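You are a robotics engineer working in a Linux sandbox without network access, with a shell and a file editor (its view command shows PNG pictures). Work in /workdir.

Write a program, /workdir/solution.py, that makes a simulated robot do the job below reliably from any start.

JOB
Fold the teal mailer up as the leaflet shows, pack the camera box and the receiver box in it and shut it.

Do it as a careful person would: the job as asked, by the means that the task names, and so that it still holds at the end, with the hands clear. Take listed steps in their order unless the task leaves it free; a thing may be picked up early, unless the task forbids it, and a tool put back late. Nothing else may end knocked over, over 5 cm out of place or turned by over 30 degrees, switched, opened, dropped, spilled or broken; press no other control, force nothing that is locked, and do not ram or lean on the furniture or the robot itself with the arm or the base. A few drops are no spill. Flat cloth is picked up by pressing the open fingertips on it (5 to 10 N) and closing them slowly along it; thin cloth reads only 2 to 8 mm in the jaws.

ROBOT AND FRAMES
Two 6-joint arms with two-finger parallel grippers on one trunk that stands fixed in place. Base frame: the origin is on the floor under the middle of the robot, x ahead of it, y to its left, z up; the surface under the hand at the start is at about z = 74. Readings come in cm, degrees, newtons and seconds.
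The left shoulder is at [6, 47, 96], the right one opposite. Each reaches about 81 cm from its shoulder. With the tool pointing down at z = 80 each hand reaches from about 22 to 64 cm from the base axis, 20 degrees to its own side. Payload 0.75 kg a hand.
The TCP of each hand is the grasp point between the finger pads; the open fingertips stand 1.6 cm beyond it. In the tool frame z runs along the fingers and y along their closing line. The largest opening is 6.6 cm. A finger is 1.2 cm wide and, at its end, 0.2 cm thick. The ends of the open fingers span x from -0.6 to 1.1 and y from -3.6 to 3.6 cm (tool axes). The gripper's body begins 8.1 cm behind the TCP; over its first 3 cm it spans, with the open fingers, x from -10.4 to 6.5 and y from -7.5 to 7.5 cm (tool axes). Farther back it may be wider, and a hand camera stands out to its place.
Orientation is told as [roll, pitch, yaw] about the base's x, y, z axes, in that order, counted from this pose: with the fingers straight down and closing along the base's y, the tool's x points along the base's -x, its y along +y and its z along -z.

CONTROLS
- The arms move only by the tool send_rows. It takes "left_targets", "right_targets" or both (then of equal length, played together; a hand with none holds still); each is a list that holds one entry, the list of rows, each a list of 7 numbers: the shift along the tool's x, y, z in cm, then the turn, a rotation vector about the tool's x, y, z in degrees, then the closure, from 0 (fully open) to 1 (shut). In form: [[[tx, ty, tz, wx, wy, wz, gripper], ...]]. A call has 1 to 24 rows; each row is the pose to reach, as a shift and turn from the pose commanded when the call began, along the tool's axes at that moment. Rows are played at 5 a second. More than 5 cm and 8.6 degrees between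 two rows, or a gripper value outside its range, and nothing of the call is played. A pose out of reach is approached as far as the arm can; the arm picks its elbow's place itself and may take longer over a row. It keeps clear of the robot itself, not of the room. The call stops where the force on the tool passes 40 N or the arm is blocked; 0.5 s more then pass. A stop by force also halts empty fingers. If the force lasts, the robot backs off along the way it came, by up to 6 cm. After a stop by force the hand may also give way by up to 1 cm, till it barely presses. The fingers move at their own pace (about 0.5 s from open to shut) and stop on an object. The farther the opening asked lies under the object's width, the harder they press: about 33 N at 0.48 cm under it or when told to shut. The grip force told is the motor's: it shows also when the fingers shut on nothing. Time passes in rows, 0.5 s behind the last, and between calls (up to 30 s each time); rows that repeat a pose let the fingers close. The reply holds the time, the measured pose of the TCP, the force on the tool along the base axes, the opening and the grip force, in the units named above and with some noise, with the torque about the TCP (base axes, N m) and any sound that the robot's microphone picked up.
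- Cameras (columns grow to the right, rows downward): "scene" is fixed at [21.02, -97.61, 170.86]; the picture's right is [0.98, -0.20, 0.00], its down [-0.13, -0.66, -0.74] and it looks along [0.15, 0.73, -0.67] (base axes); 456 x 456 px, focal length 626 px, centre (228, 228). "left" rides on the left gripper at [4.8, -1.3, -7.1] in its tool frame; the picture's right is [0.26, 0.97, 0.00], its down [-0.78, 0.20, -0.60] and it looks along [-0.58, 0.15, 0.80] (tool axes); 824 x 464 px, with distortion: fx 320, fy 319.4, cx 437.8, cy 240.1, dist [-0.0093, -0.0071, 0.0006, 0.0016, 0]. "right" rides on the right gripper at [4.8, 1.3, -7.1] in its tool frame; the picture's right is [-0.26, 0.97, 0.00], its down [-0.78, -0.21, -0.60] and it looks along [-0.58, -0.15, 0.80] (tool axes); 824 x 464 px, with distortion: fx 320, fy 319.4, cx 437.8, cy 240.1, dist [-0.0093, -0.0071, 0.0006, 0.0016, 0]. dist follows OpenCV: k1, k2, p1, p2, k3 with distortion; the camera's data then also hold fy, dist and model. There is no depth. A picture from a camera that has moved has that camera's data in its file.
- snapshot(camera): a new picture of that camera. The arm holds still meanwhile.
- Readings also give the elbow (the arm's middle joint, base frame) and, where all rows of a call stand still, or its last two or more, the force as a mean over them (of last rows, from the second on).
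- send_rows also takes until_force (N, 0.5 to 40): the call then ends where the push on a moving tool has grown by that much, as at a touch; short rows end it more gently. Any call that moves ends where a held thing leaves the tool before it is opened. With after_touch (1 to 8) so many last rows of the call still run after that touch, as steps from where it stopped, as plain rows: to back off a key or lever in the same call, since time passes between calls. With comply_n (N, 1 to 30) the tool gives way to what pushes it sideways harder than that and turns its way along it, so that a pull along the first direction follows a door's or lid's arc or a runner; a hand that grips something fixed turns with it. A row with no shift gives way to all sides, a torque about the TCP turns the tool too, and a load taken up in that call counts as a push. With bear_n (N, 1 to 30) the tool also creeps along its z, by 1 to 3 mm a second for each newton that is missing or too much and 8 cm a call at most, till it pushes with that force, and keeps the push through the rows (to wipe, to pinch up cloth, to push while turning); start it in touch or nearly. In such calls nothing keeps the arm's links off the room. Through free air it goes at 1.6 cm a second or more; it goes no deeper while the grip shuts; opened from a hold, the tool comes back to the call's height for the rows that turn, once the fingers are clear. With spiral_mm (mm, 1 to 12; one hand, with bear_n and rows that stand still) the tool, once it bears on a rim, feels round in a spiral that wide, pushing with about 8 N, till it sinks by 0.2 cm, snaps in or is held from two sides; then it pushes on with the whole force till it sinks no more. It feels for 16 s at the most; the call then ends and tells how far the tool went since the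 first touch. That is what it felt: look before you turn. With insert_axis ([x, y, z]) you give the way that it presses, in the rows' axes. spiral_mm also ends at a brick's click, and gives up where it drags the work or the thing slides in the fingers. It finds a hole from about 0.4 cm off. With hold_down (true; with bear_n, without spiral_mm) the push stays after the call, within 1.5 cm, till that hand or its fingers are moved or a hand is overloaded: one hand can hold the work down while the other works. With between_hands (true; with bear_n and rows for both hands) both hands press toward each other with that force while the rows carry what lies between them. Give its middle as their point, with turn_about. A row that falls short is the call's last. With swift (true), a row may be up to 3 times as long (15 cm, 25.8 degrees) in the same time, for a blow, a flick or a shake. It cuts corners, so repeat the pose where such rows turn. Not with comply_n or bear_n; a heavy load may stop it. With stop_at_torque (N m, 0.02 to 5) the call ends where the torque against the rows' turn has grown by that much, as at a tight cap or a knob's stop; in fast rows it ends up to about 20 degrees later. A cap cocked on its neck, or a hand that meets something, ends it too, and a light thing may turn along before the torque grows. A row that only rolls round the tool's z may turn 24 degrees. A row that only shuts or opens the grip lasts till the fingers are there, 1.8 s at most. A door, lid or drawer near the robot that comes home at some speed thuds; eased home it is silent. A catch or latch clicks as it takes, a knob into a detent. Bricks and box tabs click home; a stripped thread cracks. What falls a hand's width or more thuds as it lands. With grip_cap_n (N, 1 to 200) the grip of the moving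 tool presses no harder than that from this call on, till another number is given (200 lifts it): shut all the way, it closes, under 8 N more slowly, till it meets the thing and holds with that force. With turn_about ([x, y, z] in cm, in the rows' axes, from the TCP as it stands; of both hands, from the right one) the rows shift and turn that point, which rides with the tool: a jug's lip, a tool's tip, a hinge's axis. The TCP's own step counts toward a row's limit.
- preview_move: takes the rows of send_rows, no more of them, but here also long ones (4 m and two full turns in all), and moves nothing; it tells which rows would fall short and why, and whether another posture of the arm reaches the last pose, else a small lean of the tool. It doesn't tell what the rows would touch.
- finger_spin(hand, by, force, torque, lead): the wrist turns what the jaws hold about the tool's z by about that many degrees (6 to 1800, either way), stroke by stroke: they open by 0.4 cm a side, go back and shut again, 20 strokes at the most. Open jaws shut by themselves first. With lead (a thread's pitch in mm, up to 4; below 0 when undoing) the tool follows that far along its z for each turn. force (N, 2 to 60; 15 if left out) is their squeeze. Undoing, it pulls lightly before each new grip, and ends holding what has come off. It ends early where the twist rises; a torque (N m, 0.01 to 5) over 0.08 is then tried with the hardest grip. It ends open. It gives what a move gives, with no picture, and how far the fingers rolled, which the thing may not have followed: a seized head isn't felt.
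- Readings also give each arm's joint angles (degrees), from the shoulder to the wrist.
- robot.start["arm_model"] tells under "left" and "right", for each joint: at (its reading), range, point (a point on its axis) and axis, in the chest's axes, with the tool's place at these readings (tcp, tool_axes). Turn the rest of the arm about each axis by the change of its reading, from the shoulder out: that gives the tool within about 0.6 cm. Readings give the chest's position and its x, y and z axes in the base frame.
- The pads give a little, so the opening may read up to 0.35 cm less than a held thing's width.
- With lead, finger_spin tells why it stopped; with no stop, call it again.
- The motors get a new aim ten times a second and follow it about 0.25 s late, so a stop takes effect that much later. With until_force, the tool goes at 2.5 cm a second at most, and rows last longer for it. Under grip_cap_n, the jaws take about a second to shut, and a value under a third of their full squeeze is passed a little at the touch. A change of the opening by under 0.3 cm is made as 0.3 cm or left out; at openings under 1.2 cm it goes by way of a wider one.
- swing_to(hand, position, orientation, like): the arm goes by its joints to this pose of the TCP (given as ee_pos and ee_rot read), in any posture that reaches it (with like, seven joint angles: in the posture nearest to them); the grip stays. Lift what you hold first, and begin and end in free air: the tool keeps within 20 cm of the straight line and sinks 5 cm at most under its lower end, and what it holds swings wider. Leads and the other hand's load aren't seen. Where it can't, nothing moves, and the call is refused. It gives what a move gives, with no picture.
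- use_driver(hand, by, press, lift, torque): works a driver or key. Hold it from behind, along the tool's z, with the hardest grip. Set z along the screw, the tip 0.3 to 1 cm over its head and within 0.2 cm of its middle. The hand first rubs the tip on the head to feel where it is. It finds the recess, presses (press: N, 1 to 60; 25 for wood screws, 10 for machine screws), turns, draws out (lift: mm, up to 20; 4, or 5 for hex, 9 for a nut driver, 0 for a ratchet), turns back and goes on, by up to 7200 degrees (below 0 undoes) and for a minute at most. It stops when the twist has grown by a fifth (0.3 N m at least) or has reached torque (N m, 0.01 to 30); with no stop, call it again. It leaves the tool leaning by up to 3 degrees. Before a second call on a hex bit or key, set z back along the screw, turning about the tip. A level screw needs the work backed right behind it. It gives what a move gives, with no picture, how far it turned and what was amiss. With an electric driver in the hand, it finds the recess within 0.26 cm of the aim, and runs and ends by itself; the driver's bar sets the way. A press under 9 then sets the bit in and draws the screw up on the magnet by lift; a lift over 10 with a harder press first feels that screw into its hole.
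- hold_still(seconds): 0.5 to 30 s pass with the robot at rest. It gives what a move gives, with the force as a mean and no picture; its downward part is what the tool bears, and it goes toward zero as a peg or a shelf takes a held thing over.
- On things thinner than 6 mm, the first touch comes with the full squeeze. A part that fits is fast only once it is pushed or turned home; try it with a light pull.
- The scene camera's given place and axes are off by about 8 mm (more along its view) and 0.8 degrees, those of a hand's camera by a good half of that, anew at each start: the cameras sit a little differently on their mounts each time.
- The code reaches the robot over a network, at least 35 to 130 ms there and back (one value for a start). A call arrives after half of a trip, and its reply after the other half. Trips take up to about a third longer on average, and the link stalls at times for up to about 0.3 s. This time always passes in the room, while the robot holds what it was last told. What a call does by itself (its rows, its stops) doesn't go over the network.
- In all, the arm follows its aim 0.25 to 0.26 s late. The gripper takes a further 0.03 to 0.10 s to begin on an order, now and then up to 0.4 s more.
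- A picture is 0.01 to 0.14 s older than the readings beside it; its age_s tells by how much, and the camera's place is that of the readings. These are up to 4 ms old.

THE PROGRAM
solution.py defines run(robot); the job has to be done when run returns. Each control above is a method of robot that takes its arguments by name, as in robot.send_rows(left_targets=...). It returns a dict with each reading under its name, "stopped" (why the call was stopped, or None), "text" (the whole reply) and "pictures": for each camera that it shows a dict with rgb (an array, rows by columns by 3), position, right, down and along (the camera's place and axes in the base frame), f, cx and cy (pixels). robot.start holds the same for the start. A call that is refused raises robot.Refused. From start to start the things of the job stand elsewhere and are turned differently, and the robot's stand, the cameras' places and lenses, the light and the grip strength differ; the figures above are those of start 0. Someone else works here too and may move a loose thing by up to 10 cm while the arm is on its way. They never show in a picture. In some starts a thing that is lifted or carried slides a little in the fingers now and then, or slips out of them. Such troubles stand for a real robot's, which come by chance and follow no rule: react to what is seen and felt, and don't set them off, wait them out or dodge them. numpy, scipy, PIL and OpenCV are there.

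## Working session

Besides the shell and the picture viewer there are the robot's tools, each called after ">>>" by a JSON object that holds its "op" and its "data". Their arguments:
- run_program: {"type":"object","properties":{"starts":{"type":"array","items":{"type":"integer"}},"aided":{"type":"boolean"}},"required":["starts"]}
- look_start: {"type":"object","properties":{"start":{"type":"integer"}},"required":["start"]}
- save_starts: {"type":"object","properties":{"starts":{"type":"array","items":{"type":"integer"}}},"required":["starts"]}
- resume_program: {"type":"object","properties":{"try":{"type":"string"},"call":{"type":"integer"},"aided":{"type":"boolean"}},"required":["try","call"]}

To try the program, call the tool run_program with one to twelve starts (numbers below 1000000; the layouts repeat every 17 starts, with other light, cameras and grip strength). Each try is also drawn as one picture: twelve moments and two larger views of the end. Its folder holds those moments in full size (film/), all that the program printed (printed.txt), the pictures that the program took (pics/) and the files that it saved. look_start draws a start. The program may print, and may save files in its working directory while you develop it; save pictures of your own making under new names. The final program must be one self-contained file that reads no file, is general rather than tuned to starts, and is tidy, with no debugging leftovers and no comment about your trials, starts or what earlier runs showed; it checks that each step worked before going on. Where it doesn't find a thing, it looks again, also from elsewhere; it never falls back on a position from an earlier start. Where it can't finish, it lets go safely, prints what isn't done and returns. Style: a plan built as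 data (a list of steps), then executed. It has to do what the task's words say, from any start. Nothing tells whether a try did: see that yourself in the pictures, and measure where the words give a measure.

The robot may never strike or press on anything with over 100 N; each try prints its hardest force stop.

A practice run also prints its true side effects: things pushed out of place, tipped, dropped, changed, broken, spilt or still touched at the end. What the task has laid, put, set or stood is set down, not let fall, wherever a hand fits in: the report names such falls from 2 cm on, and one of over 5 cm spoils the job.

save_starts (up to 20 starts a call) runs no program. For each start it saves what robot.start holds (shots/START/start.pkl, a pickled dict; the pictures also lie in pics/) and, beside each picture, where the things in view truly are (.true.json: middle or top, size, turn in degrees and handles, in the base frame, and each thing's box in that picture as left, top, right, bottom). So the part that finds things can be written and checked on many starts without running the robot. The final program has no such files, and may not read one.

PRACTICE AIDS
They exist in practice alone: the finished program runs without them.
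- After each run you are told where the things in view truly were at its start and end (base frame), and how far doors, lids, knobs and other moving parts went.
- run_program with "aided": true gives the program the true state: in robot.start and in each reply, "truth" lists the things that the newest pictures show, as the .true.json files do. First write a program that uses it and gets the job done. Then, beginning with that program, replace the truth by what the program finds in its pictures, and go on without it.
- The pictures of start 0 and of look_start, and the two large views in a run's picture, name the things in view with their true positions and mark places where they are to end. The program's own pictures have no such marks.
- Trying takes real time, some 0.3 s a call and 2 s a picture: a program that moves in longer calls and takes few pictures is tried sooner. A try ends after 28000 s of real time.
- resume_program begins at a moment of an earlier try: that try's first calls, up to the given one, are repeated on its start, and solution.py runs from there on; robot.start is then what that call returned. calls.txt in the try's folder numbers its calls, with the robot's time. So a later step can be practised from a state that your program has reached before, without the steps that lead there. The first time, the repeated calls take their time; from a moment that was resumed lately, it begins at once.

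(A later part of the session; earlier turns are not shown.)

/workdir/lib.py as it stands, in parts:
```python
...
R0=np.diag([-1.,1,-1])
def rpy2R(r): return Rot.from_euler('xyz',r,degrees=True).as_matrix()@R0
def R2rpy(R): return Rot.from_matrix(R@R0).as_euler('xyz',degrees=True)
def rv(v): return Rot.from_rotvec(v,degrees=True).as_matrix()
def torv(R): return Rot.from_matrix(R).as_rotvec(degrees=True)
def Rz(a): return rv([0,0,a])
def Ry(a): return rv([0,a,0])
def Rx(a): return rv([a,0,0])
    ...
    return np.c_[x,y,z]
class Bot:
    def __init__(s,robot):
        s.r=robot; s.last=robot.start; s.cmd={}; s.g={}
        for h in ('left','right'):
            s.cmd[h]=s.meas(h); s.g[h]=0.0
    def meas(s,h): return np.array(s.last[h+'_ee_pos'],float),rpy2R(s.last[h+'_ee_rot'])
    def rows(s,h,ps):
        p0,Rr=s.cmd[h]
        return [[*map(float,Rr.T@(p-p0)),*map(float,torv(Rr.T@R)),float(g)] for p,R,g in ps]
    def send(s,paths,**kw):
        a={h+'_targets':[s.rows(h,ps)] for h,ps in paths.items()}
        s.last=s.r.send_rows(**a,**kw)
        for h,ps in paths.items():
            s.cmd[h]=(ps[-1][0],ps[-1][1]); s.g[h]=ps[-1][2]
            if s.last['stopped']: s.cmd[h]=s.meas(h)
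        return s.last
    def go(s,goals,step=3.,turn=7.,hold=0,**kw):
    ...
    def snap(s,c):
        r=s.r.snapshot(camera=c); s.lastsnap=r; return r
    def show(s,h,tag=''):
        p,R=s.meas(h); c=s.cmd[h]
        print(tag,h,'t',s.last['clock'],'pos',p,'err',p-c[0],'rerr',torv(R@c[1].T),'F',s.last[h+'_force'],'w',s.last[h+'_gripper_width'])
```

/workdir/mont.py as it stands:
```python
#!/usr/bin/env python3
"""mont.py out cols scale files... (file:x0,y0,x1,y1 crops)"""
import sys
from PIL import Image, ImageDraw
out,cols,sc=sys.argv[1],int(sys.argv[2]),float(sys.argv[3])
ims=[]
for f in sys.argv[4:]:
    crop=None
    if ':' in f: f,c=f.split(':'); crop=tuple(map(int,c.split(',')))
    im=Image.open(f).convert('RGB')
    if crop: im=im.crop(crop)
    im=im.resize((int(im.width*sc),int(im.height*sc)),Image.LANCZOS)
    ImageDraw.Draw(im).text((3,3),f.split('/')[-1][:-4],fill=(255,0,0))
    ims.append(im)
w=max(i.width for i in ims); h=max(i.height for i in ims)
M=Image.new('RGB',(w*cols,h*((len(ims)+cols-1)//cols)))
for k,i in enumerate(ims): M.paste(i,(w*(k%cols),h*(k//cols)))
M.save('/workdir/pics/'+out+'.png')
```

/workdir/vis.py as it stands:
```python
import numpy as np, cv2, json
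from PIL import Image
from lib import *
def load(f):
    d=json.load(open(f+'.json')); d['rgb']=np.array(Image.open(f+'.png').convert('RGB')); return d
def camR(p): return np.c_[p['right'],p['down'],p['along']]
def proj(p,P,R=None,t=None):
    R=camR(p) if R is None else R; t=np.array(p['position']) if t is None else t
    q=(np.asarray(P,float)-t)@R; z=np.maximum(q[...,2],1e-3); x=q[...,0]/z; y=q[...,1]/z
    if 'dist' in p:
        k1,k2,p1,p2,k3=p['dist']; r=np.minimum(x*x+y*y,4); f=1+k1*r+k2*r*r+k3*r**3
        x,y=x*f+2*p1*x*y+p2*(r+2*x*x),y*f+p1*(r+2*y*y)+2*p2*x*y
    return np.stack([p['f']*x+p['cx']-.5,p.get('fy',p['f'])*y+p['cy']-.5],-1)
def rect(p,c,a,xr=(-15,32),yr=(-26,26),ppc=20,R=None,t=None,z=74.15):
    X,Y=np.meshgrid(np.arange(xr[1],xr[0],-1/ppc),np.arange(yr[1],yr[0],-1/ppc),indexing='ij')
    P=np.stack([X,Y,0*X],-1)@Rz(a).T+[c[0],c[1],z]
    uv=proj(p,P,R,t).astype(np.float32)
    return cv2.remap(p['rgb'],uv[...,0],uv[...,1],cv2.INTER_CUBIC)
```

View /workdir/pics/m.png

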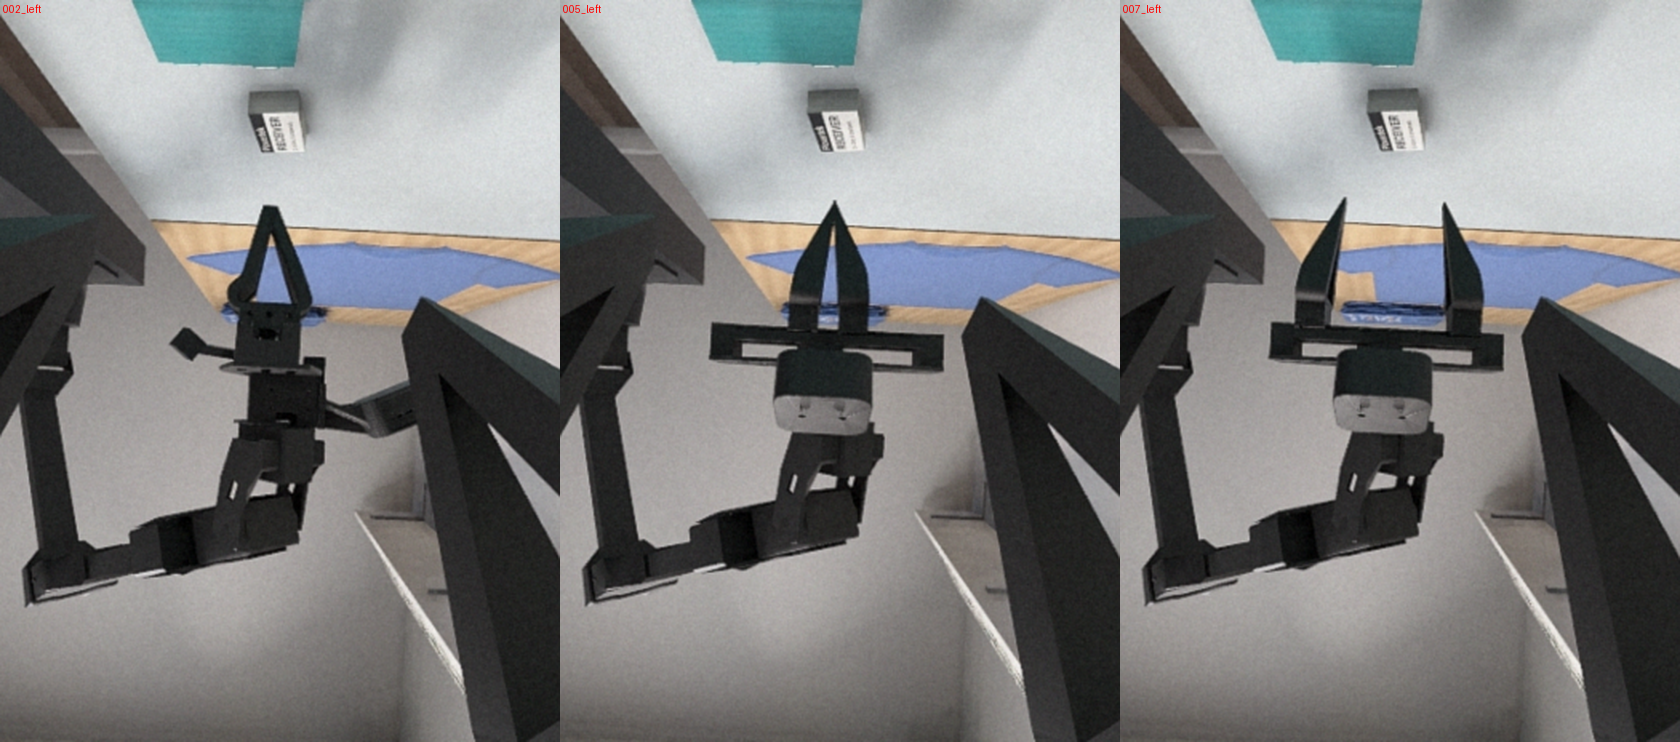

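View /workdir/pics/m2.png

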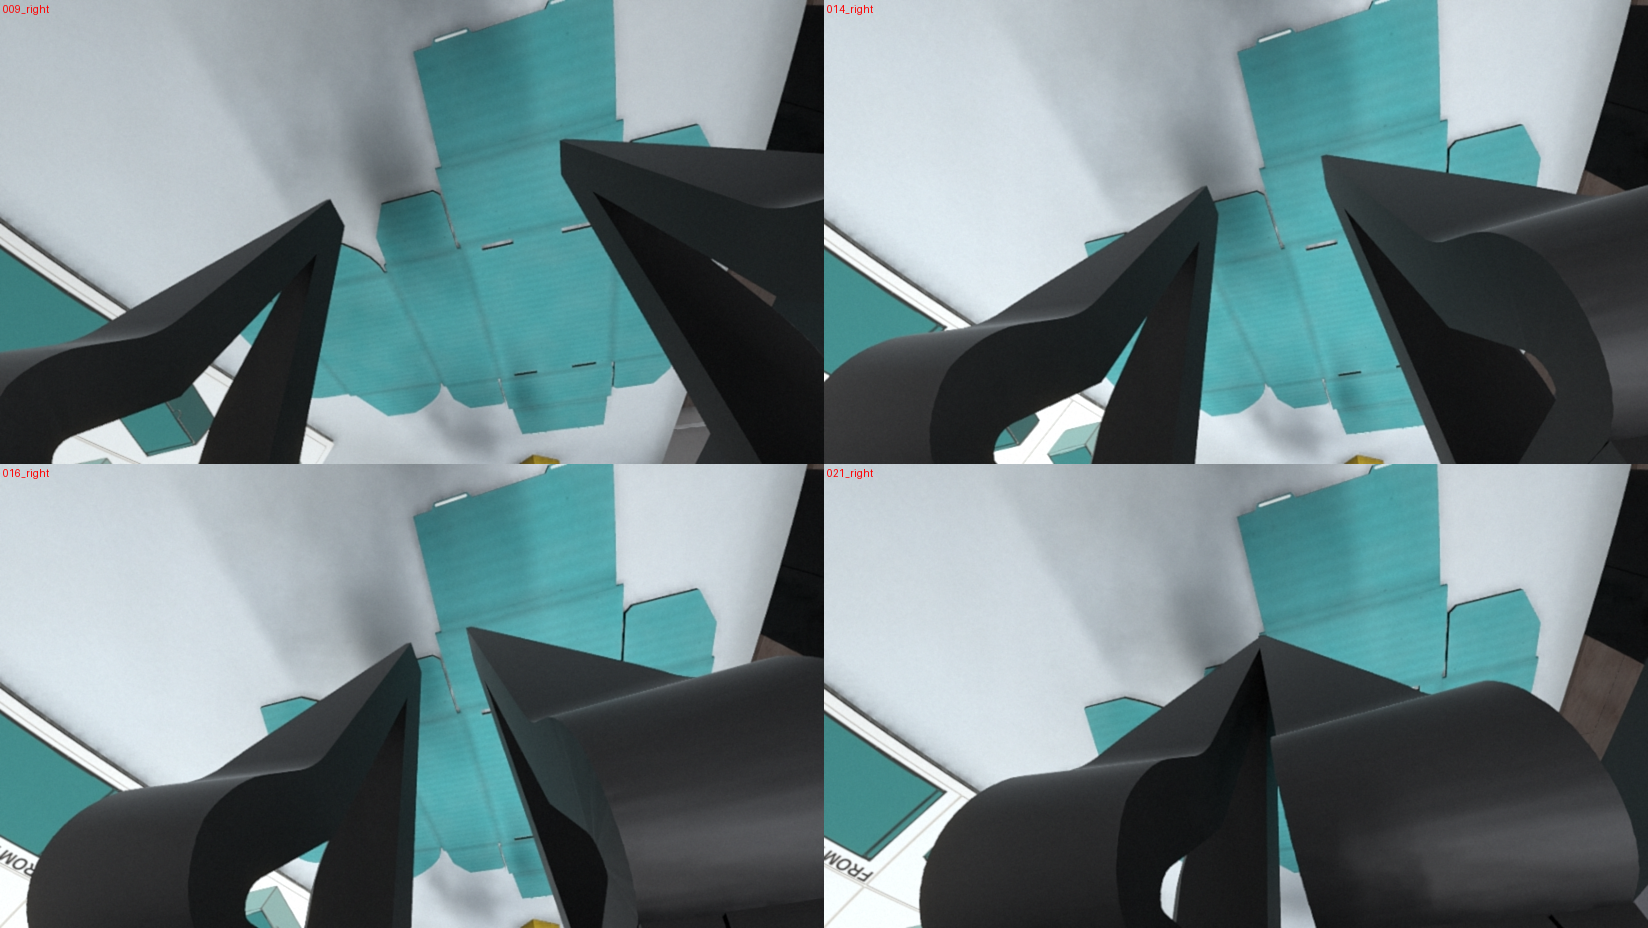

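```bash
cd /workdir
cat >> lib.py <<'E'
SH={'left outer wall':'Lo','left wall top':'Lt','left inner wall':'Li','right outer wall':'Ro','right wall top':'Rt','right inner wall':'Ri','left front ear':'LFe','right front ear':'RFe','left back ear':'LBe','right back ear':'RBe','front wall':'F','back wall':'B','lid':'Lid','tuck flap':'T','left lid wing':'Lw','right lid wing':'Rw'}
def truth(r):
    A={}; m=None
    for t in r.get('truth',[]):
        n=t['name']
        if n=='teal mailer': m=t
        elif 'now' in t: A[SH[n[12:]]]=t['now']
    return m,A
def tstr(r,allk=False):
    m,A=truth(r)
    s='' if m is None else 'M%s y%g t%g '%(m['centre'],m['yaw']+90,m['tilt'])
    return s+' '.join('%s=%.0f'%(k,A[k]) for k in SH.values() if k in A and (allk or abs(A[k])>=0.5))
def tool(az,el,spin=0):
    """fingers point along azimuth az, el deg from straight down; spin 0: tool x (camera side) underneath/behind, y level"""
    return Rz(az)@Ry(-el)@R0@Rz(spin)
E
cat > solution.py <<'E'
import sys,os
sys.path.insert(0,'/workdir')
from lib import *
def run(robot):
    b=Bot(robot)
    m,_=truth(robot.start); c=np.array(m['centre']); c[2]=74; a=m['yaw']+90
    W=lambda x,y,z: c+Rz(a)@np.array([x,y,z])
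    def P(pt,R,tip=(0.25,0,1.6)): R=Rz(a)@R; return W(*pt)-R@np.array(tip),R
    Rr=tool(70,30,0)
    b.go({'right':(*P((0,-4,6),Rr),1)})
    for z in (1,0.5,0,-.5,-1,-1.5):
        b.go({'right':P((0,-4,z),Rr)},step=1,hold=2); b.show('right',z)
    Rl=tool(-90,55,90); tip=(0.25,3.4,1.6)
    print('y axis',Rl[:,1])
    if Rl[2,1]>0: tip=(0.25,-3.4,1.6)
    b.go({'left':(*P((0,25,6),Rl,tip),0)})
    for z in (1,0.5,0,-.5):
        b.go({'left':P((0,25,z),Rl,tip)},step=1,hold=2); b.show('left',z)
    b.snap('left');b.snap('scene')
    for y in (23.5,22.5,21.5,20.5,19.5):
        b.go({'left':P((0,y,-.5),Rl,tip)},step=.3,hold=2); b.show('left',y)
        print(tstr(b.last)); r=b.snap('left'); print(tstr(r))
    for z in (1,2,3):
        b.go({'left':P((0,19.5,z),Rl,tip)},step=.3,hold=2); b.show('left',z)
        print(tstr(b.last))
    b.snap('left');b.snap('scene')
E
```

```text
(no output)
```

>>> {"op": "run_program", "data": {"starts": [13], "aided": true}}

```text
start 13: the program ran to its end; ended at 34 s after 30 calls; force stops 0; side effects: parcel is still touched; picture: runs/004_start13/film.png
truly, at the start (base frame, cm): teal mailer middle [33.6, 6.8, 74.1], turned -89.0 degrees; camera box middle [37.5, 40.2, 75.0], turned 51.0 degrees; teal mailer inside top [34.0, 6.8, 74.3], turned -89.0 degrees; receiver box middle [38.2, -22.7, 74.9], turned 99.0 degrees; teal mailer left wall top middle [33.3, 22.8, 74.1], turned to 0.0 degrees (shut 90.0, open 0.0); teal mailer left inner wall middle [33.2, 26.2, 74.1], turned to 0.0 degrees (shut 90.0, open 0.0); teal mailer left outer wall middle [33.4, 19.3, 74.1], turned to -0.0 degrees (shut 90.0, open 0.0); teal mailer left back ear middle [42.1, 18.5, 74.1], turned to 0.0 degrees (shut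 90.0, open 0.0); teal mailer right front ear middle [25.2, -4.8, 74.1], turned to -0.0 degrees (shut 90.0, open 0.0); teal mailer right outer wall middle [33.8, -5.7, 74.1], turned to -0.0 degrees (shut 90.0, open 0.0); teal mailer right wall top middle [33.9, -9.2, 74.1], turned to 0.0 degrees (shut 90.0, open 0.0); teal mailer left front ear middle [24.7, 18.2, 74.1], turned to -0.0 degrees (shut 90.0, open 0.0); teal mailer right inner wall middle [34.0, -12.6, 74.1], turned to 0.0 degrees (shut 90.0, open 0.0); teal mailer front wall middle [24.8, 6.7, 74.1], turned to 0.0 degrees (shut 90.0, open 0.0); teal mailer right back ear middle [42.5, -4.5, 74.1], turned to 0.0 degrees (shut 90.0, open 0.0); teal mailer left lid wing middle [50.9, 17.7, 74.1], turned to 0.0 degrees (shut 90.0, open 0.0)
truly, at the end (base frame, cm): teal mailer middle [34.1, 7.7, 74.1], turned -89.0 degrees; camera box middle [37.5, 40.2, 75.0], turned 51.0 degrees; teal mailer inside top [34.5, 7.7, 74.3], turned -89.0 degrees; receiver box middle [38.2, -22.7, 74.9], turned 99.0 degrees; teal mailer right outer wall middle [34.3, -4.8, 74.1], turned to 0.0 degrees (shut 90.0, open 0.0); teal mailer front wall middle [25.3, 7.6, 74.2], turned to 0.1 degrees (shut 90.0, open 0.0); teal mailer back wall middle [42.9, 7.8, 74.1], turned to 0.0 degrees (shut 90.0, open 0.0); teal mailer right front ear middle [25.6, -3.9, 74.2], turned to 0.0 degrees (shut 90.0, open 0.0); teal mailer right back ear middle [42.9, -3.7, 74.2], turned to 0.0 degrees (shut 90.0, open 0.0); teal mailer right wall top middle [34.3, -8.3, 74.2], turned to -0.0 degrees (shut 90.0, open 0.0); teal mailer right inner wall middle [34.4, -11.7, 74.2], turned to -0.0 degrees (shut 90.0, open 0.0); teal mailer left outer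 wall middle [33.9, 20.2, 74.2], turned to 0.2 degrees (shut 90.0, open 0.0); teal mailer left inner wall middle [33.8, 27.1, 74.2], turned to -0.0 degrees (shut 90.0, open 0.0); teal mailer left wall top middle [33.9, 23.7, 74.2], turned to -0.0 degrees (shut 90.0, open 0.0); teal mailer lid middle [51.5, 7.9, 74.2], turned to -0.0 degrees (shut 90.0, open 0.0); teal mailer left front ear middle [25.3, 19.1, 74.2], turned to -0.0 degrees (shut 90.0, open 0.0)
truly, parts that move: teal mailer left wall top turns from 90 (shut) to 0 (open) degrees: 0 at the start, 0 to 0 on the way, -0 at the end; teal mailer left inner wall turns from 90 (shut) to 0 (open) degrees: 0 at the start, 0 to 0 on the way, -0 at the end; teal mailer left outer wall turns from 90 (shut) to 0 (open) degrees: -0 at the start, -0 to 0.2 on the way, 0.2 at the end; teal mailer left back ear turns from 90 (shut) to 0 (open) degrees: 0 at the start, 0 to 0 on the way, 0 at the end; teal mailer right front ear turns from 90 (shut) to 0 (open) degrees: -0 at the start, -0 to -0 on the way, 0 at the end; teal mailer right outer wall turns from 90 (shut) to 0 (open) degrees: -0 at the start, -0 to -0 on the way, 0 at the end; teal mailer right wall top turns from 90 (shut) to 0 (open) degrees: 0 at the start, 0 to 0 on the way, -0 at the end; teal mailer left front ear turns from 90 (shut) to 0 (open) degrees: -0 at the start, -0 to -0 on the way, -0 at the end
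1 right t 4.7 pos [33.62  2.24 76.92] err [ 0.14 -0.01  0.41] rerr [ 0.   0.  -0.1] F [-1.8, -2.9, 2.5] w 0.0
0.5 right t 5.9 pos [33.61  2.25 76.5 ] err [0.13 0.   0.49] rerr [ 0.07 -0.11 -0.05] F [-2.3, -2.2, 3.5] w 0.0
0 right t 7.1 pos [33.67  2.31 76.4 ] err [0.19 0.06 0.89] rerr [ 0.26 -0.18 -0.15] F [-3.8, -5.1, 8.4] w 0.0
-0.5 right t 8.2 pos [33.8   2.48 76.4 ] err [0.32 0.23 1.39] rerr [ 0.79 -0.46 -0.2 ] F [-5.9, -9.2, 13.9] w 0.0
-1 right t 9.4 pos [33.91  2.68 76.38] err [0.43 0.43 1.87] rerr [ 1.33 -0.73 -0.35] F [-4.9, -9.3, 18.2] w 0.0
-1.5 right t 10.6 pos [34.01  2.82 76.37] err [0.53 0.57 2.36] rerr [ 1.84 -1.09 -0.46] F [-7.5, -11.7, 21.5] w 0.0
y axis [ 0.   -0.57  0.82]
1 left t 16.5 pos [33.64 28.43 91.  ] err [ 0.72 -2.72 12.3 ] rerr [ 0.19 24.76 48.07] F [0.5, 0.3, 1.8] w 6.6
0.5 left t 17.7 pos [33.48 28.22 90.69] err [ 0.56 -2.93 12.49] rerr [ 0.56 25.22 48.3 ] F [-1.0, 0.7, 2.5] w 6.6
0 left t 18.4 pos [33.47 28.23 90.68] err [ 0.55 -2.92 12.98] rerr [ 0.56 25.22 48.3 ] F [0.7, 0.1, 1.5] w 6.6
-0.5 left t 19.6 pos [33.46 28.19 90.4 ] err [ 0.54 -2.96 13.2 ] rerr [ 0.98 25.37 48.6 ] F [0.7, 0.4, 0.7] w 6.6
23.5 left t 20.7 pos [33.34 28.18 90.2 ] err [ 0.39 -1.47 13.  ] rerr [ 1.43 25.59 48.49] F [-2.1, 1.8, 2.9] w 6.6
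M[34.1, 7.6, 74.1] y1 t0 
M[34.1, 7.6, 74.1] y1 t0 
22.5 left t 22.6 pos [33.97 27.56 89.89] err [ 1.   -1.09 12.69] rerr [ 1.59 25.9  48.49] F [-4.2, 1.6, 1.4] w 6.6
M[34.1, 7.6, 74.1] y1 t0 
M[34.1, 7.6, 74.1] y1 t0 
21.5 left t 24.4 pos [34.8  26.9  89.76] err [ 1.81 -0.75 12.56] rerr [ 1.59 25.9  48.49] F [-3.4, 1.8, 1.0] w 6.6
M[34.1, 7.6, 74.1] y1 t0 
M[34.1, 7.6, 74.1] y1 t0 
20.5 left t 26.3 pos [35.42 26.29 89.57] err [ 2.42 -0.36 12.37] rerr [ 1.82 25.9  48.46] F [-3.0, 2.8, 1.5] w 6.6
M[34.1, 7.6, 74.1] y1 t0 
M[34.1, 7.6, 74.1] y1 t0 
19.5 left t 28.2 pos [36.25 25.63 89.36] err [ 3.23 -0.02 12.16] rerr [ 1.82 25.9  48.46] F [-3.0, 2.7, 1.8] w 6.6
M[34.1, 7.7, 74.1] y1 t0 
M[34.1, 7.7, 74.1] y1 t0 
1 left t 30.2 pos [36.72 25.73 89.96] err [ 3.7   0.08 11.26] rerr [ 2.62 26.45 48.52] F [1.4, -0.8, -4.2] w 6.6
M[34.1, 7.7, 74.1] y1 t0 
2 left t 32.0 pos [37.11 25.89 90.89] err [ 4.09  0.24 11.19] rerr [ 2.48 26.49 48.52] F [0.7, -1.2, -4.1] w 6.6
M[34.1, 7.7, 74.1] y1 t0 
3 left t 33.8 pos [37.48 26.15 91.68] err [ 4.46  0.5  10.98] rerr [ 2.48 26.49 48.52] F [1.5, -1.0, -4.2] w 6.6
M[34.1, 7.7, 74.1] y1 t0
```

```bash
cd /workdir; cat >> lib.py <<'E'
SGN={'left':1,'right':-1}
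LIM=np.array([[-175,175],[-104,70],[2,178],[-175,175],[-105,126],[-175,175]],float)
L1,A1,L2,L3=30.594,11.31,30.0,20.0
T0=np.array([[0,0,1.],[0,1,0],[-1,0,0]])
def fk(h,q,full=False):
    s=SGN[h]; S=np.array([6,47*s,96.]); W=Rz(-s*q[0])
    E=S+W@Ry(q[1]+A1)@np.array([0,0,L1]); Rf=W@Ry(q[1]+q[2]-90); C=E+Rf@np.array([L2,0,0])
    R=Rf@Rx(-s*q[3])@Ry(q[4])@Rx(-s*q[5])@T0
    if full: return S,E,C,C+L3*R[:,2],R
    return C+L3*R[:,2],R
def ik(h,p,R,flip=False):
    s=SGN[h]; d=np.asarray(p,float)-L3*R[:,2]-np.array([6,47*s,96.])
    hd=np.degrees(np.arctan2(d[1],d[0])); r=np.hypot(d[0],d[1]); D=np.linalg.norm(d)
    if D>L1+L2: return None
    a=np.degrees(np.arccos((L1*L1+D*D-L2*L2)/(2*L1*D))); e=np.degrees(np.arccos((L1*L1+L2*L2-D*D)/(2*L1*L2)))
    q1=np.degrees(np.arctan2(r,d[2]))-a-A1; q2=180-e+A1
    M=(Rz(hd)@Ry(q1+q2-90)).T@R@T0.T
    u,v,w=Rot.from_matrix(M).as_euler('XYX',degrees=True)
    if flip: u,v,w=(u+360)%360-180,-v,(w+360)%360-180
    return np.array([-s*hd,q1,q2,-s*u,v,-s*w])
def qof(r,h): q=r[h+'_joint angles']; return np.array(q[:2]+q[3:])
E
python3 -c "
from lib import *
import pickle
for s in (0,4):
  d=pickle.load(open(f'shots/{s}/start.pkl','rb'))
  for h in SGN:
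    q=qof(d,h); p,R=fk(h,q); print(h,q,p,R2rpy(R),d[h+'_ee_pos'],d[h+'_ee_rot'],ik(h,d[h+'_ee_pos'],rpy2R(d[h+'_ee_rot'])))
    print(d['arm_model'][h]['axis'][4:])
for sp in (90,-90): print(ik('left',[33,31,78],tool(-90,55,sp)))
"; grep -n "rot\|joint" runs/002_start13/printed.txt | head -3 | cut -c1-100
```

```text
left [53.7 25.  71.5  0.  84.5 53.4] [34.16  8.66 97.26] [ 0.8  0.6 -0.3] [34.15, 8.72, 97.29] [0.8, 0.5, -0.2] [53.7  24.82 71.73 -0.07 84.39 53.51]
[[-0.5881, 0.8008, 0.1136], [0.806, 0.5919, 0.0004], [0.0101, -0.0144, 0.9998]]
right [39.2  1.6 85.4  0.1 93.9 39.1] [ 34.25 -23.92 107.39] [-0.49  0.76  0.1 ] [34.24, -23.9, 107.44] [-0.4, 0.7, 0.2] [39.21  1.54 85.38  0.13 93.87 39.02]
[[0.7735, 0.6316, 0.0531], [-0.6325, 0.7745, 0.0018], [-0.0124, -0.0078, -0.9999]]
left [15.   0.7 94.4 -0.1 85.7 14.9] [ 40.75  37.72 103.26] [ 0.3   0.75 -0.11] [40.71, 37.72, 103.28] [0.3, 0.7, -0.1] [15.03  0.59 94.49 -0.11 85.67 14.94]
[[-0.962, 0.258, 0.089], [0.2592, 0.9658, 0.0015], [0.0134, -0.0051, 0.9999]]
right [63.4 33.5 49.9  0.  97.5 63.1] [ 28.86  -1.35 101.16] [-0.8   0.41  0.3 ] [28.8, -1.38, 101.19] [-0.8, 0.4, 0.3] [63.45 33.36 50.07 -0.   97.46 63.14]
[[0.4441, 0.8887, 0.114], [-0.8945, 0.447, 0.0005], [-0.0079, -0.0146, -0.9999]]
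[ -0.81  30.65 136.74  80.54  56.14 105.23]
[ -0.81  30.65 136.74  80.54  56.14 -74.77]
2:dict_keys(['stopped', 'text', 'clock', 'left_ee_pos', 'left_ee_rot', 'left_force', 'left_torque', 
6:left_ee_rot: [0.6, 0.2, -0.3]
12:left_joint angles: [54.6, -4.5, 0.0, 97.7, -0.1, 87.5, 54.3]
```

```bash
cd /workdir; python3 - <<'E'
import re
s=open('lib.py').read()
s=s.replace("""        s.last=s.r.send_rows(**a,**kw)
""","""        s.last=s.r.send_rows(**a,**kw)
        for k,v in s.last.items():
            if k not in KNOWN and 'allow a turn' not in k and v: print('   NOTE',k,':',str(v)[:200])
""")
s=s.replace("class Bot:","""KNOWN={'stopped','text','clock','chest position','chest axes','truth','pictures'}|{h+'_'+k for h in ('left','right') for k in ('ee_pos','ee_rot','force','mean force','torque','gripper_width','finger_force','joint angles','elbow')}
class Bot:""")
s=s.replace("""print(tag,h,'t',s.last['clock'],'pos',p,'err',p-c[0],'rerr',torv(R@c[1].T),'F',s.last[h+'_force'],'w',s.last[h+'_gripper_width'])""",
"""print(tag,h[0],'p',p,'e',p-c[0],'re %.1f'%np.linalg.norm(torv(R@c[1].T)),'F',np.round(s.last[h+'_force']).astype(int),'w',s.last[h+'_gripper_width'],tstr(s.last))""")
open('lib.py','w').write(s)
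E
cat > solution.py <<'E'
import sys,os
sys.path.insert(0,'/workdir')
from lib import *
def run(robot):
    b=Bot(robot)
    m,_=truth(robot.start); c=np.array(m['centre']); c[2]=74; a=m['yaw']+90
    W=lambda x,y,z: c+Rz(a)@np.array([x,y,z])
    def P(pt,R,tip=(0.25,0,1.6)): R=Rz(a)@R; return W(*pt)-R@np.array(tip),R
    Rr=tool(70,30,0)
    b.go({'right':(*P((0,-4,6),Rr),1)})
    b.go({'right':P((0,-4,-.3),Rr)},step=1,hold=2); b.show('right')
    Rl=tool(-90,55,-90); tip=(0.25,3.4,1.6)
    if Rl[2,1]>0: tip=(0.25,-3.4,1.6)
    b.go({'left':(*P((0,25,10),Rl,tip),0)}); print(b.last['left_joint angles'])
    for z in (1,0.5,0,-.5):
        b.go({'left':P((0,25,z),Rl,tip)},step=1,hold=2); b.show('left',z)
    b.snap('left');b.snap('scene')
    for y in (23.5,22.5,21.5,20.5,19.5):
        b.go({'left':P((0,y,-.5),Rl,tip)},step=.3,hold=2); b.show('left',y)
    r=b.snap('left'); print(tstr(r))
    for z in (1,2,3):
        b.go({'left':P((0,19.5,z),Rl,tip)},step=.3,hold=2); b.show('left',z)
    b.snap('left');b.snap('scene')
E
```

```text
(no output)
```

>>> {"op": "run_program", "data": {"starts": [13], "aided": true}}

```text
start 13: the program ran to its end; ended at 29 s after 20 calls; force stops 0; side effects: parcel is still touched; picture: runs/005_start13/film.png
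truly, at the start (base frame, cm): teal mailer middle [33.6, 6.8, 74.1], turned -89.0 degrees; camera box middle [37.5, 40.2, 75.0], turned 51.0 degrees; teal mailer inside top [34.0, 6.8, 74.3], turned -89.0 degrees; receiver box middle [38.2, -22.7, 74.9], turned 99.0 degrees; teal mailer left wall top middle [33.3, 22.8, 74.1], turned to 0.0 degrees (shut 90.0, open 0.0); teal mailer left inner wall middle [33.2, 26.2, 74.1], turned to 0.0 degrees (shut 90.0, open 0.0); teal mailer left outer wall middle [33.4, 19.3, 74.1], turned to -0.0 degrees (shut 90.0, open 0.0); teal mailer left back ear middle [42.1, 18.5, 74.1], turned to 0.0 degrees (shut 90.0, open 0.0); teal mailer right front ear middle [25.2, -4.8, 74.1], turned to -0.0 degrees (shut 90.0, open 0.0); teal mailer right outer wall middle [33.8, -5.7, 74.1], turned to -0.0 degrees (shut 90.0, open 0.0); teal mailer right wall top middle [33.9, -9.2, 74.1], turned to 0.0 degrees (shut 90.0, open 0.0); teal mailer left front ear middle [24.7, 18.2, 74.1], turned to -0.0 degrees (shut 90.0, open 0.0); teal mailer right inner wall middle [34.0, -12.6, 74.1], turned to 0.0 degrees (shut 90.0, open 0.0); teal mailer front wall middle [24.8, 6.7, 74.1], turned to 0.0 degrees (shut 90.0, open 0.0); teal mailer right back ear middle [42.5, -4.5, 74.1], turned to 0.0 degrees (shut 90.0, open 0.0); teal mailer left lid wing middle [50.9, 17.7, 74.1], turned to 0.0 degrees (shut 90.0, open 0.0)
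truly, at the end (base frame, cm): teal mailer middle [33.9, 7.3, 74.1], turned -89.0 degrees; camera box middle [38.0, 35.3, 75.0], turned 54.0 degrees; teal mailer inside top [34.3, 7.3, 74.3], turned -89.0 degrees; receiver box middle [38.2, -22.7, 74.9], turned 99.0 degrees; teal mailer left inner wall middle [33.6, 26.7, 74.2], turned to 0.0 degrees (shut 90.0, open 0.0); teal mailer left wall top middle [33.6, 23.3, 74.2], turned to 0.0 degrees (shut 90.0, open 0.0); teal mailer right outer wall middle [34.1, -5.2, 74.1], turned to 0.0 degrees (shut 90.0, open 0.0); teal mailer left outer wall middle [33.7, 19.8, 74.2], turned to 0.0 degrees (shut 90.0, open 0.0); teal mailer front wall middle [25.1, 7.2, 74.2], turned to 0.0 degrees (shut 90.0, open 0.0); teal mailer back wall middle [42.7, 7.5, 74.1], turned to 0.0 degrees (shut 90.0, open 0.0); teal mailer right front ear middle [25.4, -4.3, 74.2], turned to 0.0 degrees (shut 90.0, open 0.0); teal mailer right back ear middle [42.7, -4.0, 74.2], turned to 0.0 degrees (shut 90.0, open 0.0); teal mailer right wall top middle [34.1, -8.7, 74.2], turned to -0.0 degrees (shut 90.0, open 0.0); teal mailer left back ear middle [42.3, 19.0, 74.2], turned to 0.0 degrees (shut 90.0, open 0.0); teal mailer left front ear middle [25.0, 18.7, 74.2], turned to -0.0 degrees (shut 90.0, open 0.0); teal mailer right inner wall middle [34.2, -12.1, 74.2], turned to -0.0 degrees (shut 90.0, open 0.0)
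truly, parts that move: teal mailer left wall top turns from 90 (shut) to 0 (open) degrees: 0 at the start, 0 to 0 on the way, 0 at the end; teal mailer left inner wall turns from 90 (shut) to 0 (open) degrees: 0 at the start, 0 to 0 on the way, 0 at the end; teal mailer left outer wall turns from 90 (shut) to 0 (open) degrees: -0 at the start, -0 to -0 on the way, 0 at the end; teal mailer left back ear turns from 90 (shut) to 0 (open) degrees: 0 at the start, 0 to 0 on the way, 0 at the end; teal mailer right front ear turns from 90 (shut) to 0 (open) degrees: -0 at the start, -0 to -0 on the way, 0 at the end; teal mailer right outer wall turns from 90 (shut) to 0 (open) degrees: -0 at the start, -0 to -0 on the way, 0 at the end; teal mailer right wall top turns from 90 (shut) to 0 (open) degrees: 0 at the start, 0 to 0 on the way, -0 at the end; teal mailer left front ear turns from 90 (shut) to 0 (open) degrees: -0 at the start, -0 to -0 on the way, -0 at the end
 r p [33.8   2.49 76.4 ] e [0.32 0.24 1.19] re 1.0 F [-4 -7 12] w 0.0 M[33.8, 7.2, 74.1] y1 t0 
[-0.9, 9.1, 0.0, 137.7, 69.1, 61.0, -52.0]
1 l p [33.41 30.94 79.09] e [-0.01 -0.22  0.39] re 0.5 F [-3  1  3] w 6.6 M[33.8, 7.2, 74.1] y1 t0 
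0.5 l p [33.38 30.93 78.63] e [-0.04 -0.23  0.43] re 0.5 F [-3  0  3] w 6.6 M[33.8, 7.2, 74.1] y1 t0 
0 l p [33.37 30.86 78.11] e [-0.05 -0.3   0.41] re 0.5 F [-3  0  3] w 6.6 M[33.8, 7.2, 74.1] y1 t0 
-0.5 l p [33.46 30.85 77.88] e [ 0.04 -0.31  0.68] re 0.6 F [-6  2 14] w 6.46 M[33.8, 7.2, 74.1] y1 t0 
23.5 l p [34.   29.96 77.84] e [0.55 0.3  0.64] re 1.3 F [-4  5 13] w 6.51 M[33.8, 7.3, 74.1] y1 t0 
22.5 l p [33.96 28.84 77.82] e [0.49 0.18 0.62] re 1.3 F [-2  3 10] w 6.57 M[33.8, 7.3, 74.1] y1 t0 
21.5 l p [34.02 27.9  77.82] e [0.53 0.24 0.62] re 1.4 F [-3  4 12] w 6.57 M[33.8, 7.3, 74.1] y1 t0 
20.5 l p [33.93 26.69 77.85] e [0.43 0.03 0.65] re 1.0 F [-3  4 10] w 6.58 M[33.9, 7.3, 74.1] y1 t0 
19.5 l p [33.87 25.69 77.81] e [0.35 0.03 0.61] re 0.9 F [-3  3  7] w 6.6 M[33.9, 7.3, 74.1] y1 t0 
M[33.9, 7.3, 74.1] y1 t0 
1 l p [33.63 25.43 78.62] e [ 0.11 -0.23 -0.08] re 0.5 F [ 3  0 -6] w 6.6 M[33.9, 7.3, 74.1] y1 t0 
2 l p [33.66 25.41 79.56] e [ 0.14 -0.25 -0.14] re 0.5 F [ 4  0 -6] w 6.6 M[33.9, 7.3, 74.1] y1 t0 
3 l p [33.67 25.43 80.54] e [ 0.15 -0.23 -0.16] re 0.4 F [ 3 -1 -6] w 6.6 M[33.9, 7.3, 74.1] y1 t0
```

```bash
cd /workdir; P=runs/005_start13/pics; L=($(ls $P/*_left.png | tail -3)); S=($(ls $P/*_scene.png | tail -2)); ./mont.py m 2 1 ${L[0]} ${L[1]}
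```

```text
(no output)
```

View /workdir/pics/m.png

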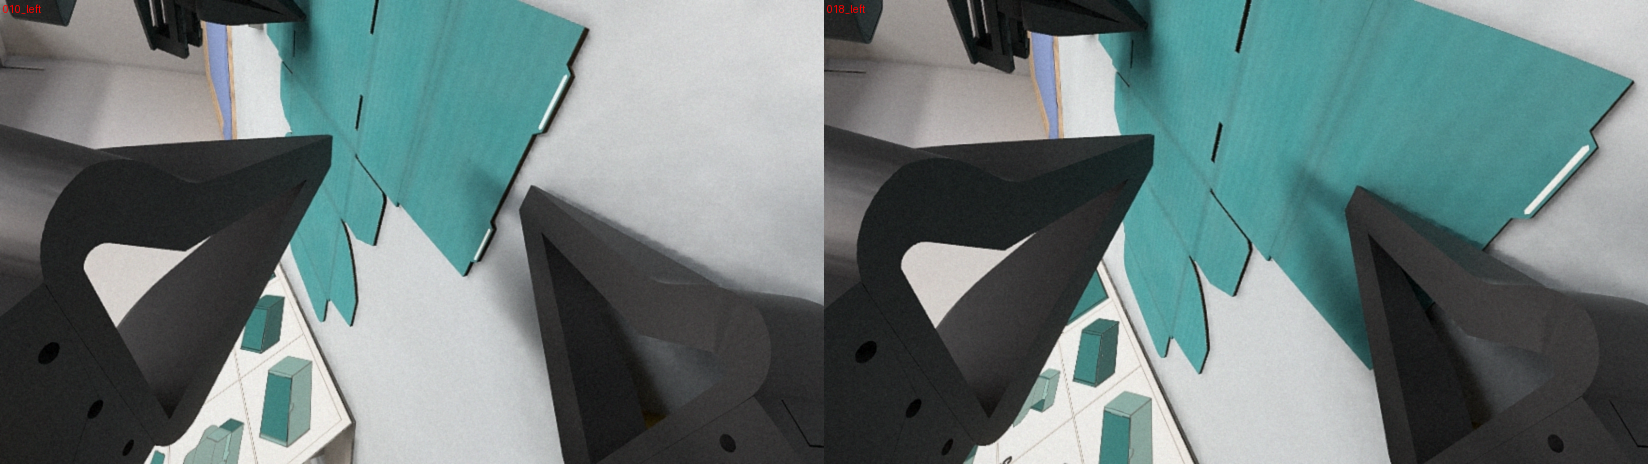

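```bash
cd /workdir; cat >> vis.py <<'E'
def arc(cx,cy,r,a0,a1,n): return [(cx+r*np.cos(np.radians(a)),cy+r*np.sin(np.radians(a))) for a in np.linspace(a0,a1,n)]
HALF=[(-10.9,0)]+arc(-11.9,0,1,22,90,4)+[(-11.9,8.9),(-11.7,9.0),(-11.7,11.7),(-10.3,14.05),(-6.2,14.05),(-5.95,9.0),(-5.65,9.0),(-5.65,15.95),(-5.25,15.95),(-5.25,22.45),
      (5.25,22.45),(5.25,15.95),(5.65,15.95),(5.65,9),(5.95,9),(6.2,14.05),(10.3,14.05),(11.7,11.7),(11.7,9),(11.95,8.9),(12.05,8.2),(12.5,9.8),(13.5,11.2),(15,12.5),(16.8,13.5),(20.4,13.5),(22.2,8.3),(23,8.2),(23,7.7)]+arc(26.6,5.7,2,90,0,5)+[(28.6,0)]
OUT=np.array(HALF+[(x,-y) for x,y in HALF[-2:0:-1]])
def samples(poly,step=0.6,margin=0.3):
    P=[];T=[]
    for a,b in zip(poly,np.roll(poly,-1,0)):
        L=np.linalg.norm(b-a)
        if L<2*margin+.1: continue
        n=max(1,int((L-2*margin)/step)+1)
        for s in (np.linspace(margin,L-margin,n) if n>1 else [L/2]): P.append(a+(b-a)*s/L); T.append((b-a)/L)
    P=np.array(P);T=np.array(T); return P,np.c_[-T[:,1],T[:,0]]
def chans(p):
    f=cv2.GaussianBlur(p['rgb'].astype(np.float32),(0,0),0.7)
    return f[...,1]-f[...,0],f.mean(2),f
def samp(im,uv): return cv2.remap(im,uv[...,0].astype(np.float32),uv[...,1].astype(np.float32),cv2.INTER_LINEAR,borderValue=0)
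def fitcam(p,P,N,R,t,ranges=(40,25,12,6,3,3,3),sp=2.,sr=6.):
    """camera pose (R,t) in the model frame from teal/table edges at P with outward normals N"""
    T,V,_=chans(p); Ri,ti=R.copy(),t.copy(); H,Wd=T.shape
    for k in ranges:
        uv=proj(p,P,R,t); tg=proj(p,P+0.05*np.cross(N,[0,0,1]),R,t)-uv; n=np.c_[-tg[:,1],tg[:,0]]; n/=np.linalg.norm(n,axis=1)[:,None]+1e-9
        n*=np.sign(((proj(p,P+0.05*N,R,t)-uv)*n).sum(1))[:,None]
        s=np.arange(-k-6,k+6.1,.5); L=uv[:,None]+n[:,None]*s[None,:,None]; t_=samp(T,L); v=samp(V,L)
        g=(t_[:,10:-14]-t_[:,14:-10]); ins=t_[:,6:-18]; outv=v[:,24:]; outt=t_[:,24:]; inv=v[:,6:-18]
        ok=(ins>0.3*inv)&(ins>20)&(outt<0.2*outv)&(outv>0.9*inv)
        sc=np.where(ok,g,0); j=np.argmax(sc*np.exp(-.5*(s[12:-12]/k)**2),1); i=np.arange(len(P))
        j=np.clip(j,1,g.shape[1]-2); a,b,c=g[i,j-1],g[i,j],g[i,j+1]; d=s[12:-12][j]+.5*np.clip(.5*(a-c)/np.minimum(a-2*b+c,-1e-3),-1,1)
        good=(sc[i,j]>8)&(((P-t)@R)[:,2]>1); tgt=uv+n*d[:,None]
        for it in range(4):
            r0=((proj(p,P,R,t)-tgt)*n).sum(1); J=np.zeros((len(P),6))
            for m in range(6):
                e=np.zeros(6); e[m]=.01; J[:,m]=(((proj(p,P,rv(e[3:])@R,t+e[:3])-tgt)*n).sum(1)-r0)/.01
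            w=good/(1+(r0/(0.25*k))**2)/(max(1,k/4))**2
            Pw=np.diag([1/sp**2]*3+[1/sr**2]*3); x0=np.r_[t-ti,torv(R@Ri.T)]
            A=J.T@(J*w[:,None])+Pw; dx=-np.linalg.solve(A,J.T@(w*r0)+Pw@x0); t=t+dx[:3]; R=rv(dx[3:])@R
    return R,t,dict(n=int(good.sum()),rms=float(np.sqrt(np.median(r0[good]**2))) if good.any() else 9,good=good,r=r0,tgt=tgt,sd=np.sqrt(np.diag(np.linalg.inv(A))))
def flat_model():
    P,N=samples(OUT); return np.c_[P,np.full(len(P),.15)],np.c_[N,np.zeros(len(N))]
def tomodel(p,c,a): return Rz(a).T@camR(p),Rz(a).T@(np.array(p['position'])-[c[0],c[1],74])
E
python3 -c "
from vis import *
P,N=flat_model()
acc=[]
for f in ['002_start13/pics/004_left','002_start13/pics/006_left','002_start13/pics/009_left','002_start13/pics/014_left','003_start13/pics/009_right','002_start13/pics/002_scene']:
    p=load('runs/'+f); R0_,t0=tomodel(p,(33.6,6.8),1)
    R,t,inf=fitcam(p,P,N,R0_,t0)
    print(f,inf['n'],inf['rms'],t-t0,torv(R@R0_.T),inf['sd'])
    im=rect(p,(0,0),0,xr=(-13,30),yr=(-24,24),ppc=36,R=R,t=t,z=.15)
    if 'scene' not in f: acc+= [im,im[:,::-1]]
A=np.array(acc).astype(np.float32); w=(A.mean(3)>85)[...,None]*1.0
im=((A*w).sum(0)/np.maximum(w.sum(0),1)).astype(np.uint8)[:,:880].copy()
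pts=np.c_[(24-OUT[:,1])*36,(30-OUT[:,0])*36]
for q in pts: cv2.circle(im,tuple(int(round(v)) for v in q),2,(255,0,0),-1)
Image.fromarray(im).transpose(Image.TRANSPOSE).save('pics/m.png')
"
```

```text
002_start13/pics/004_left 164 0.4893307711014926 [0.63 0.31 0.75] [2.13 0.11 1.51] [0.09 0.15 0.05 0.19 0.13 0.06]
002_start13/pics/006_left 101 0.5621309805748381 [ 1.02 -0.13  0.74] [2.58 1.16 1.63] [0.15 0.09 0.03 0.17 0.31 0.06]
002_start13/pics/009_left 118 0.6170340795492179 [ 0.88 -0.03  0.91] [2.39 0.68 1.9 ] [0.06 0.06 0.02 0.09 0.11 0.05]
002_start13/pics/014_left 100 0.7153263155230694 [ 0.63 -0.41  1.06] [1.89 0.85 2.75] [0.12 0.15 0.05 0.2  0.24 0.07]
003_start13/pics/009_right 165 0.5396610139348911 [ 0.49  0.26 -0.3 ] [-2.16 -0.13  0.1 ] [0.04 0.03 0.05 0.08 0.08 0.05]
002_start13/pics/002_scene 233 0.24239675625966148 [ 0.49 -0.28  0.38] [ 0.13  0.81 -0.85] [0.91 1.28 0.34 0.67 0.49 0.12]
```

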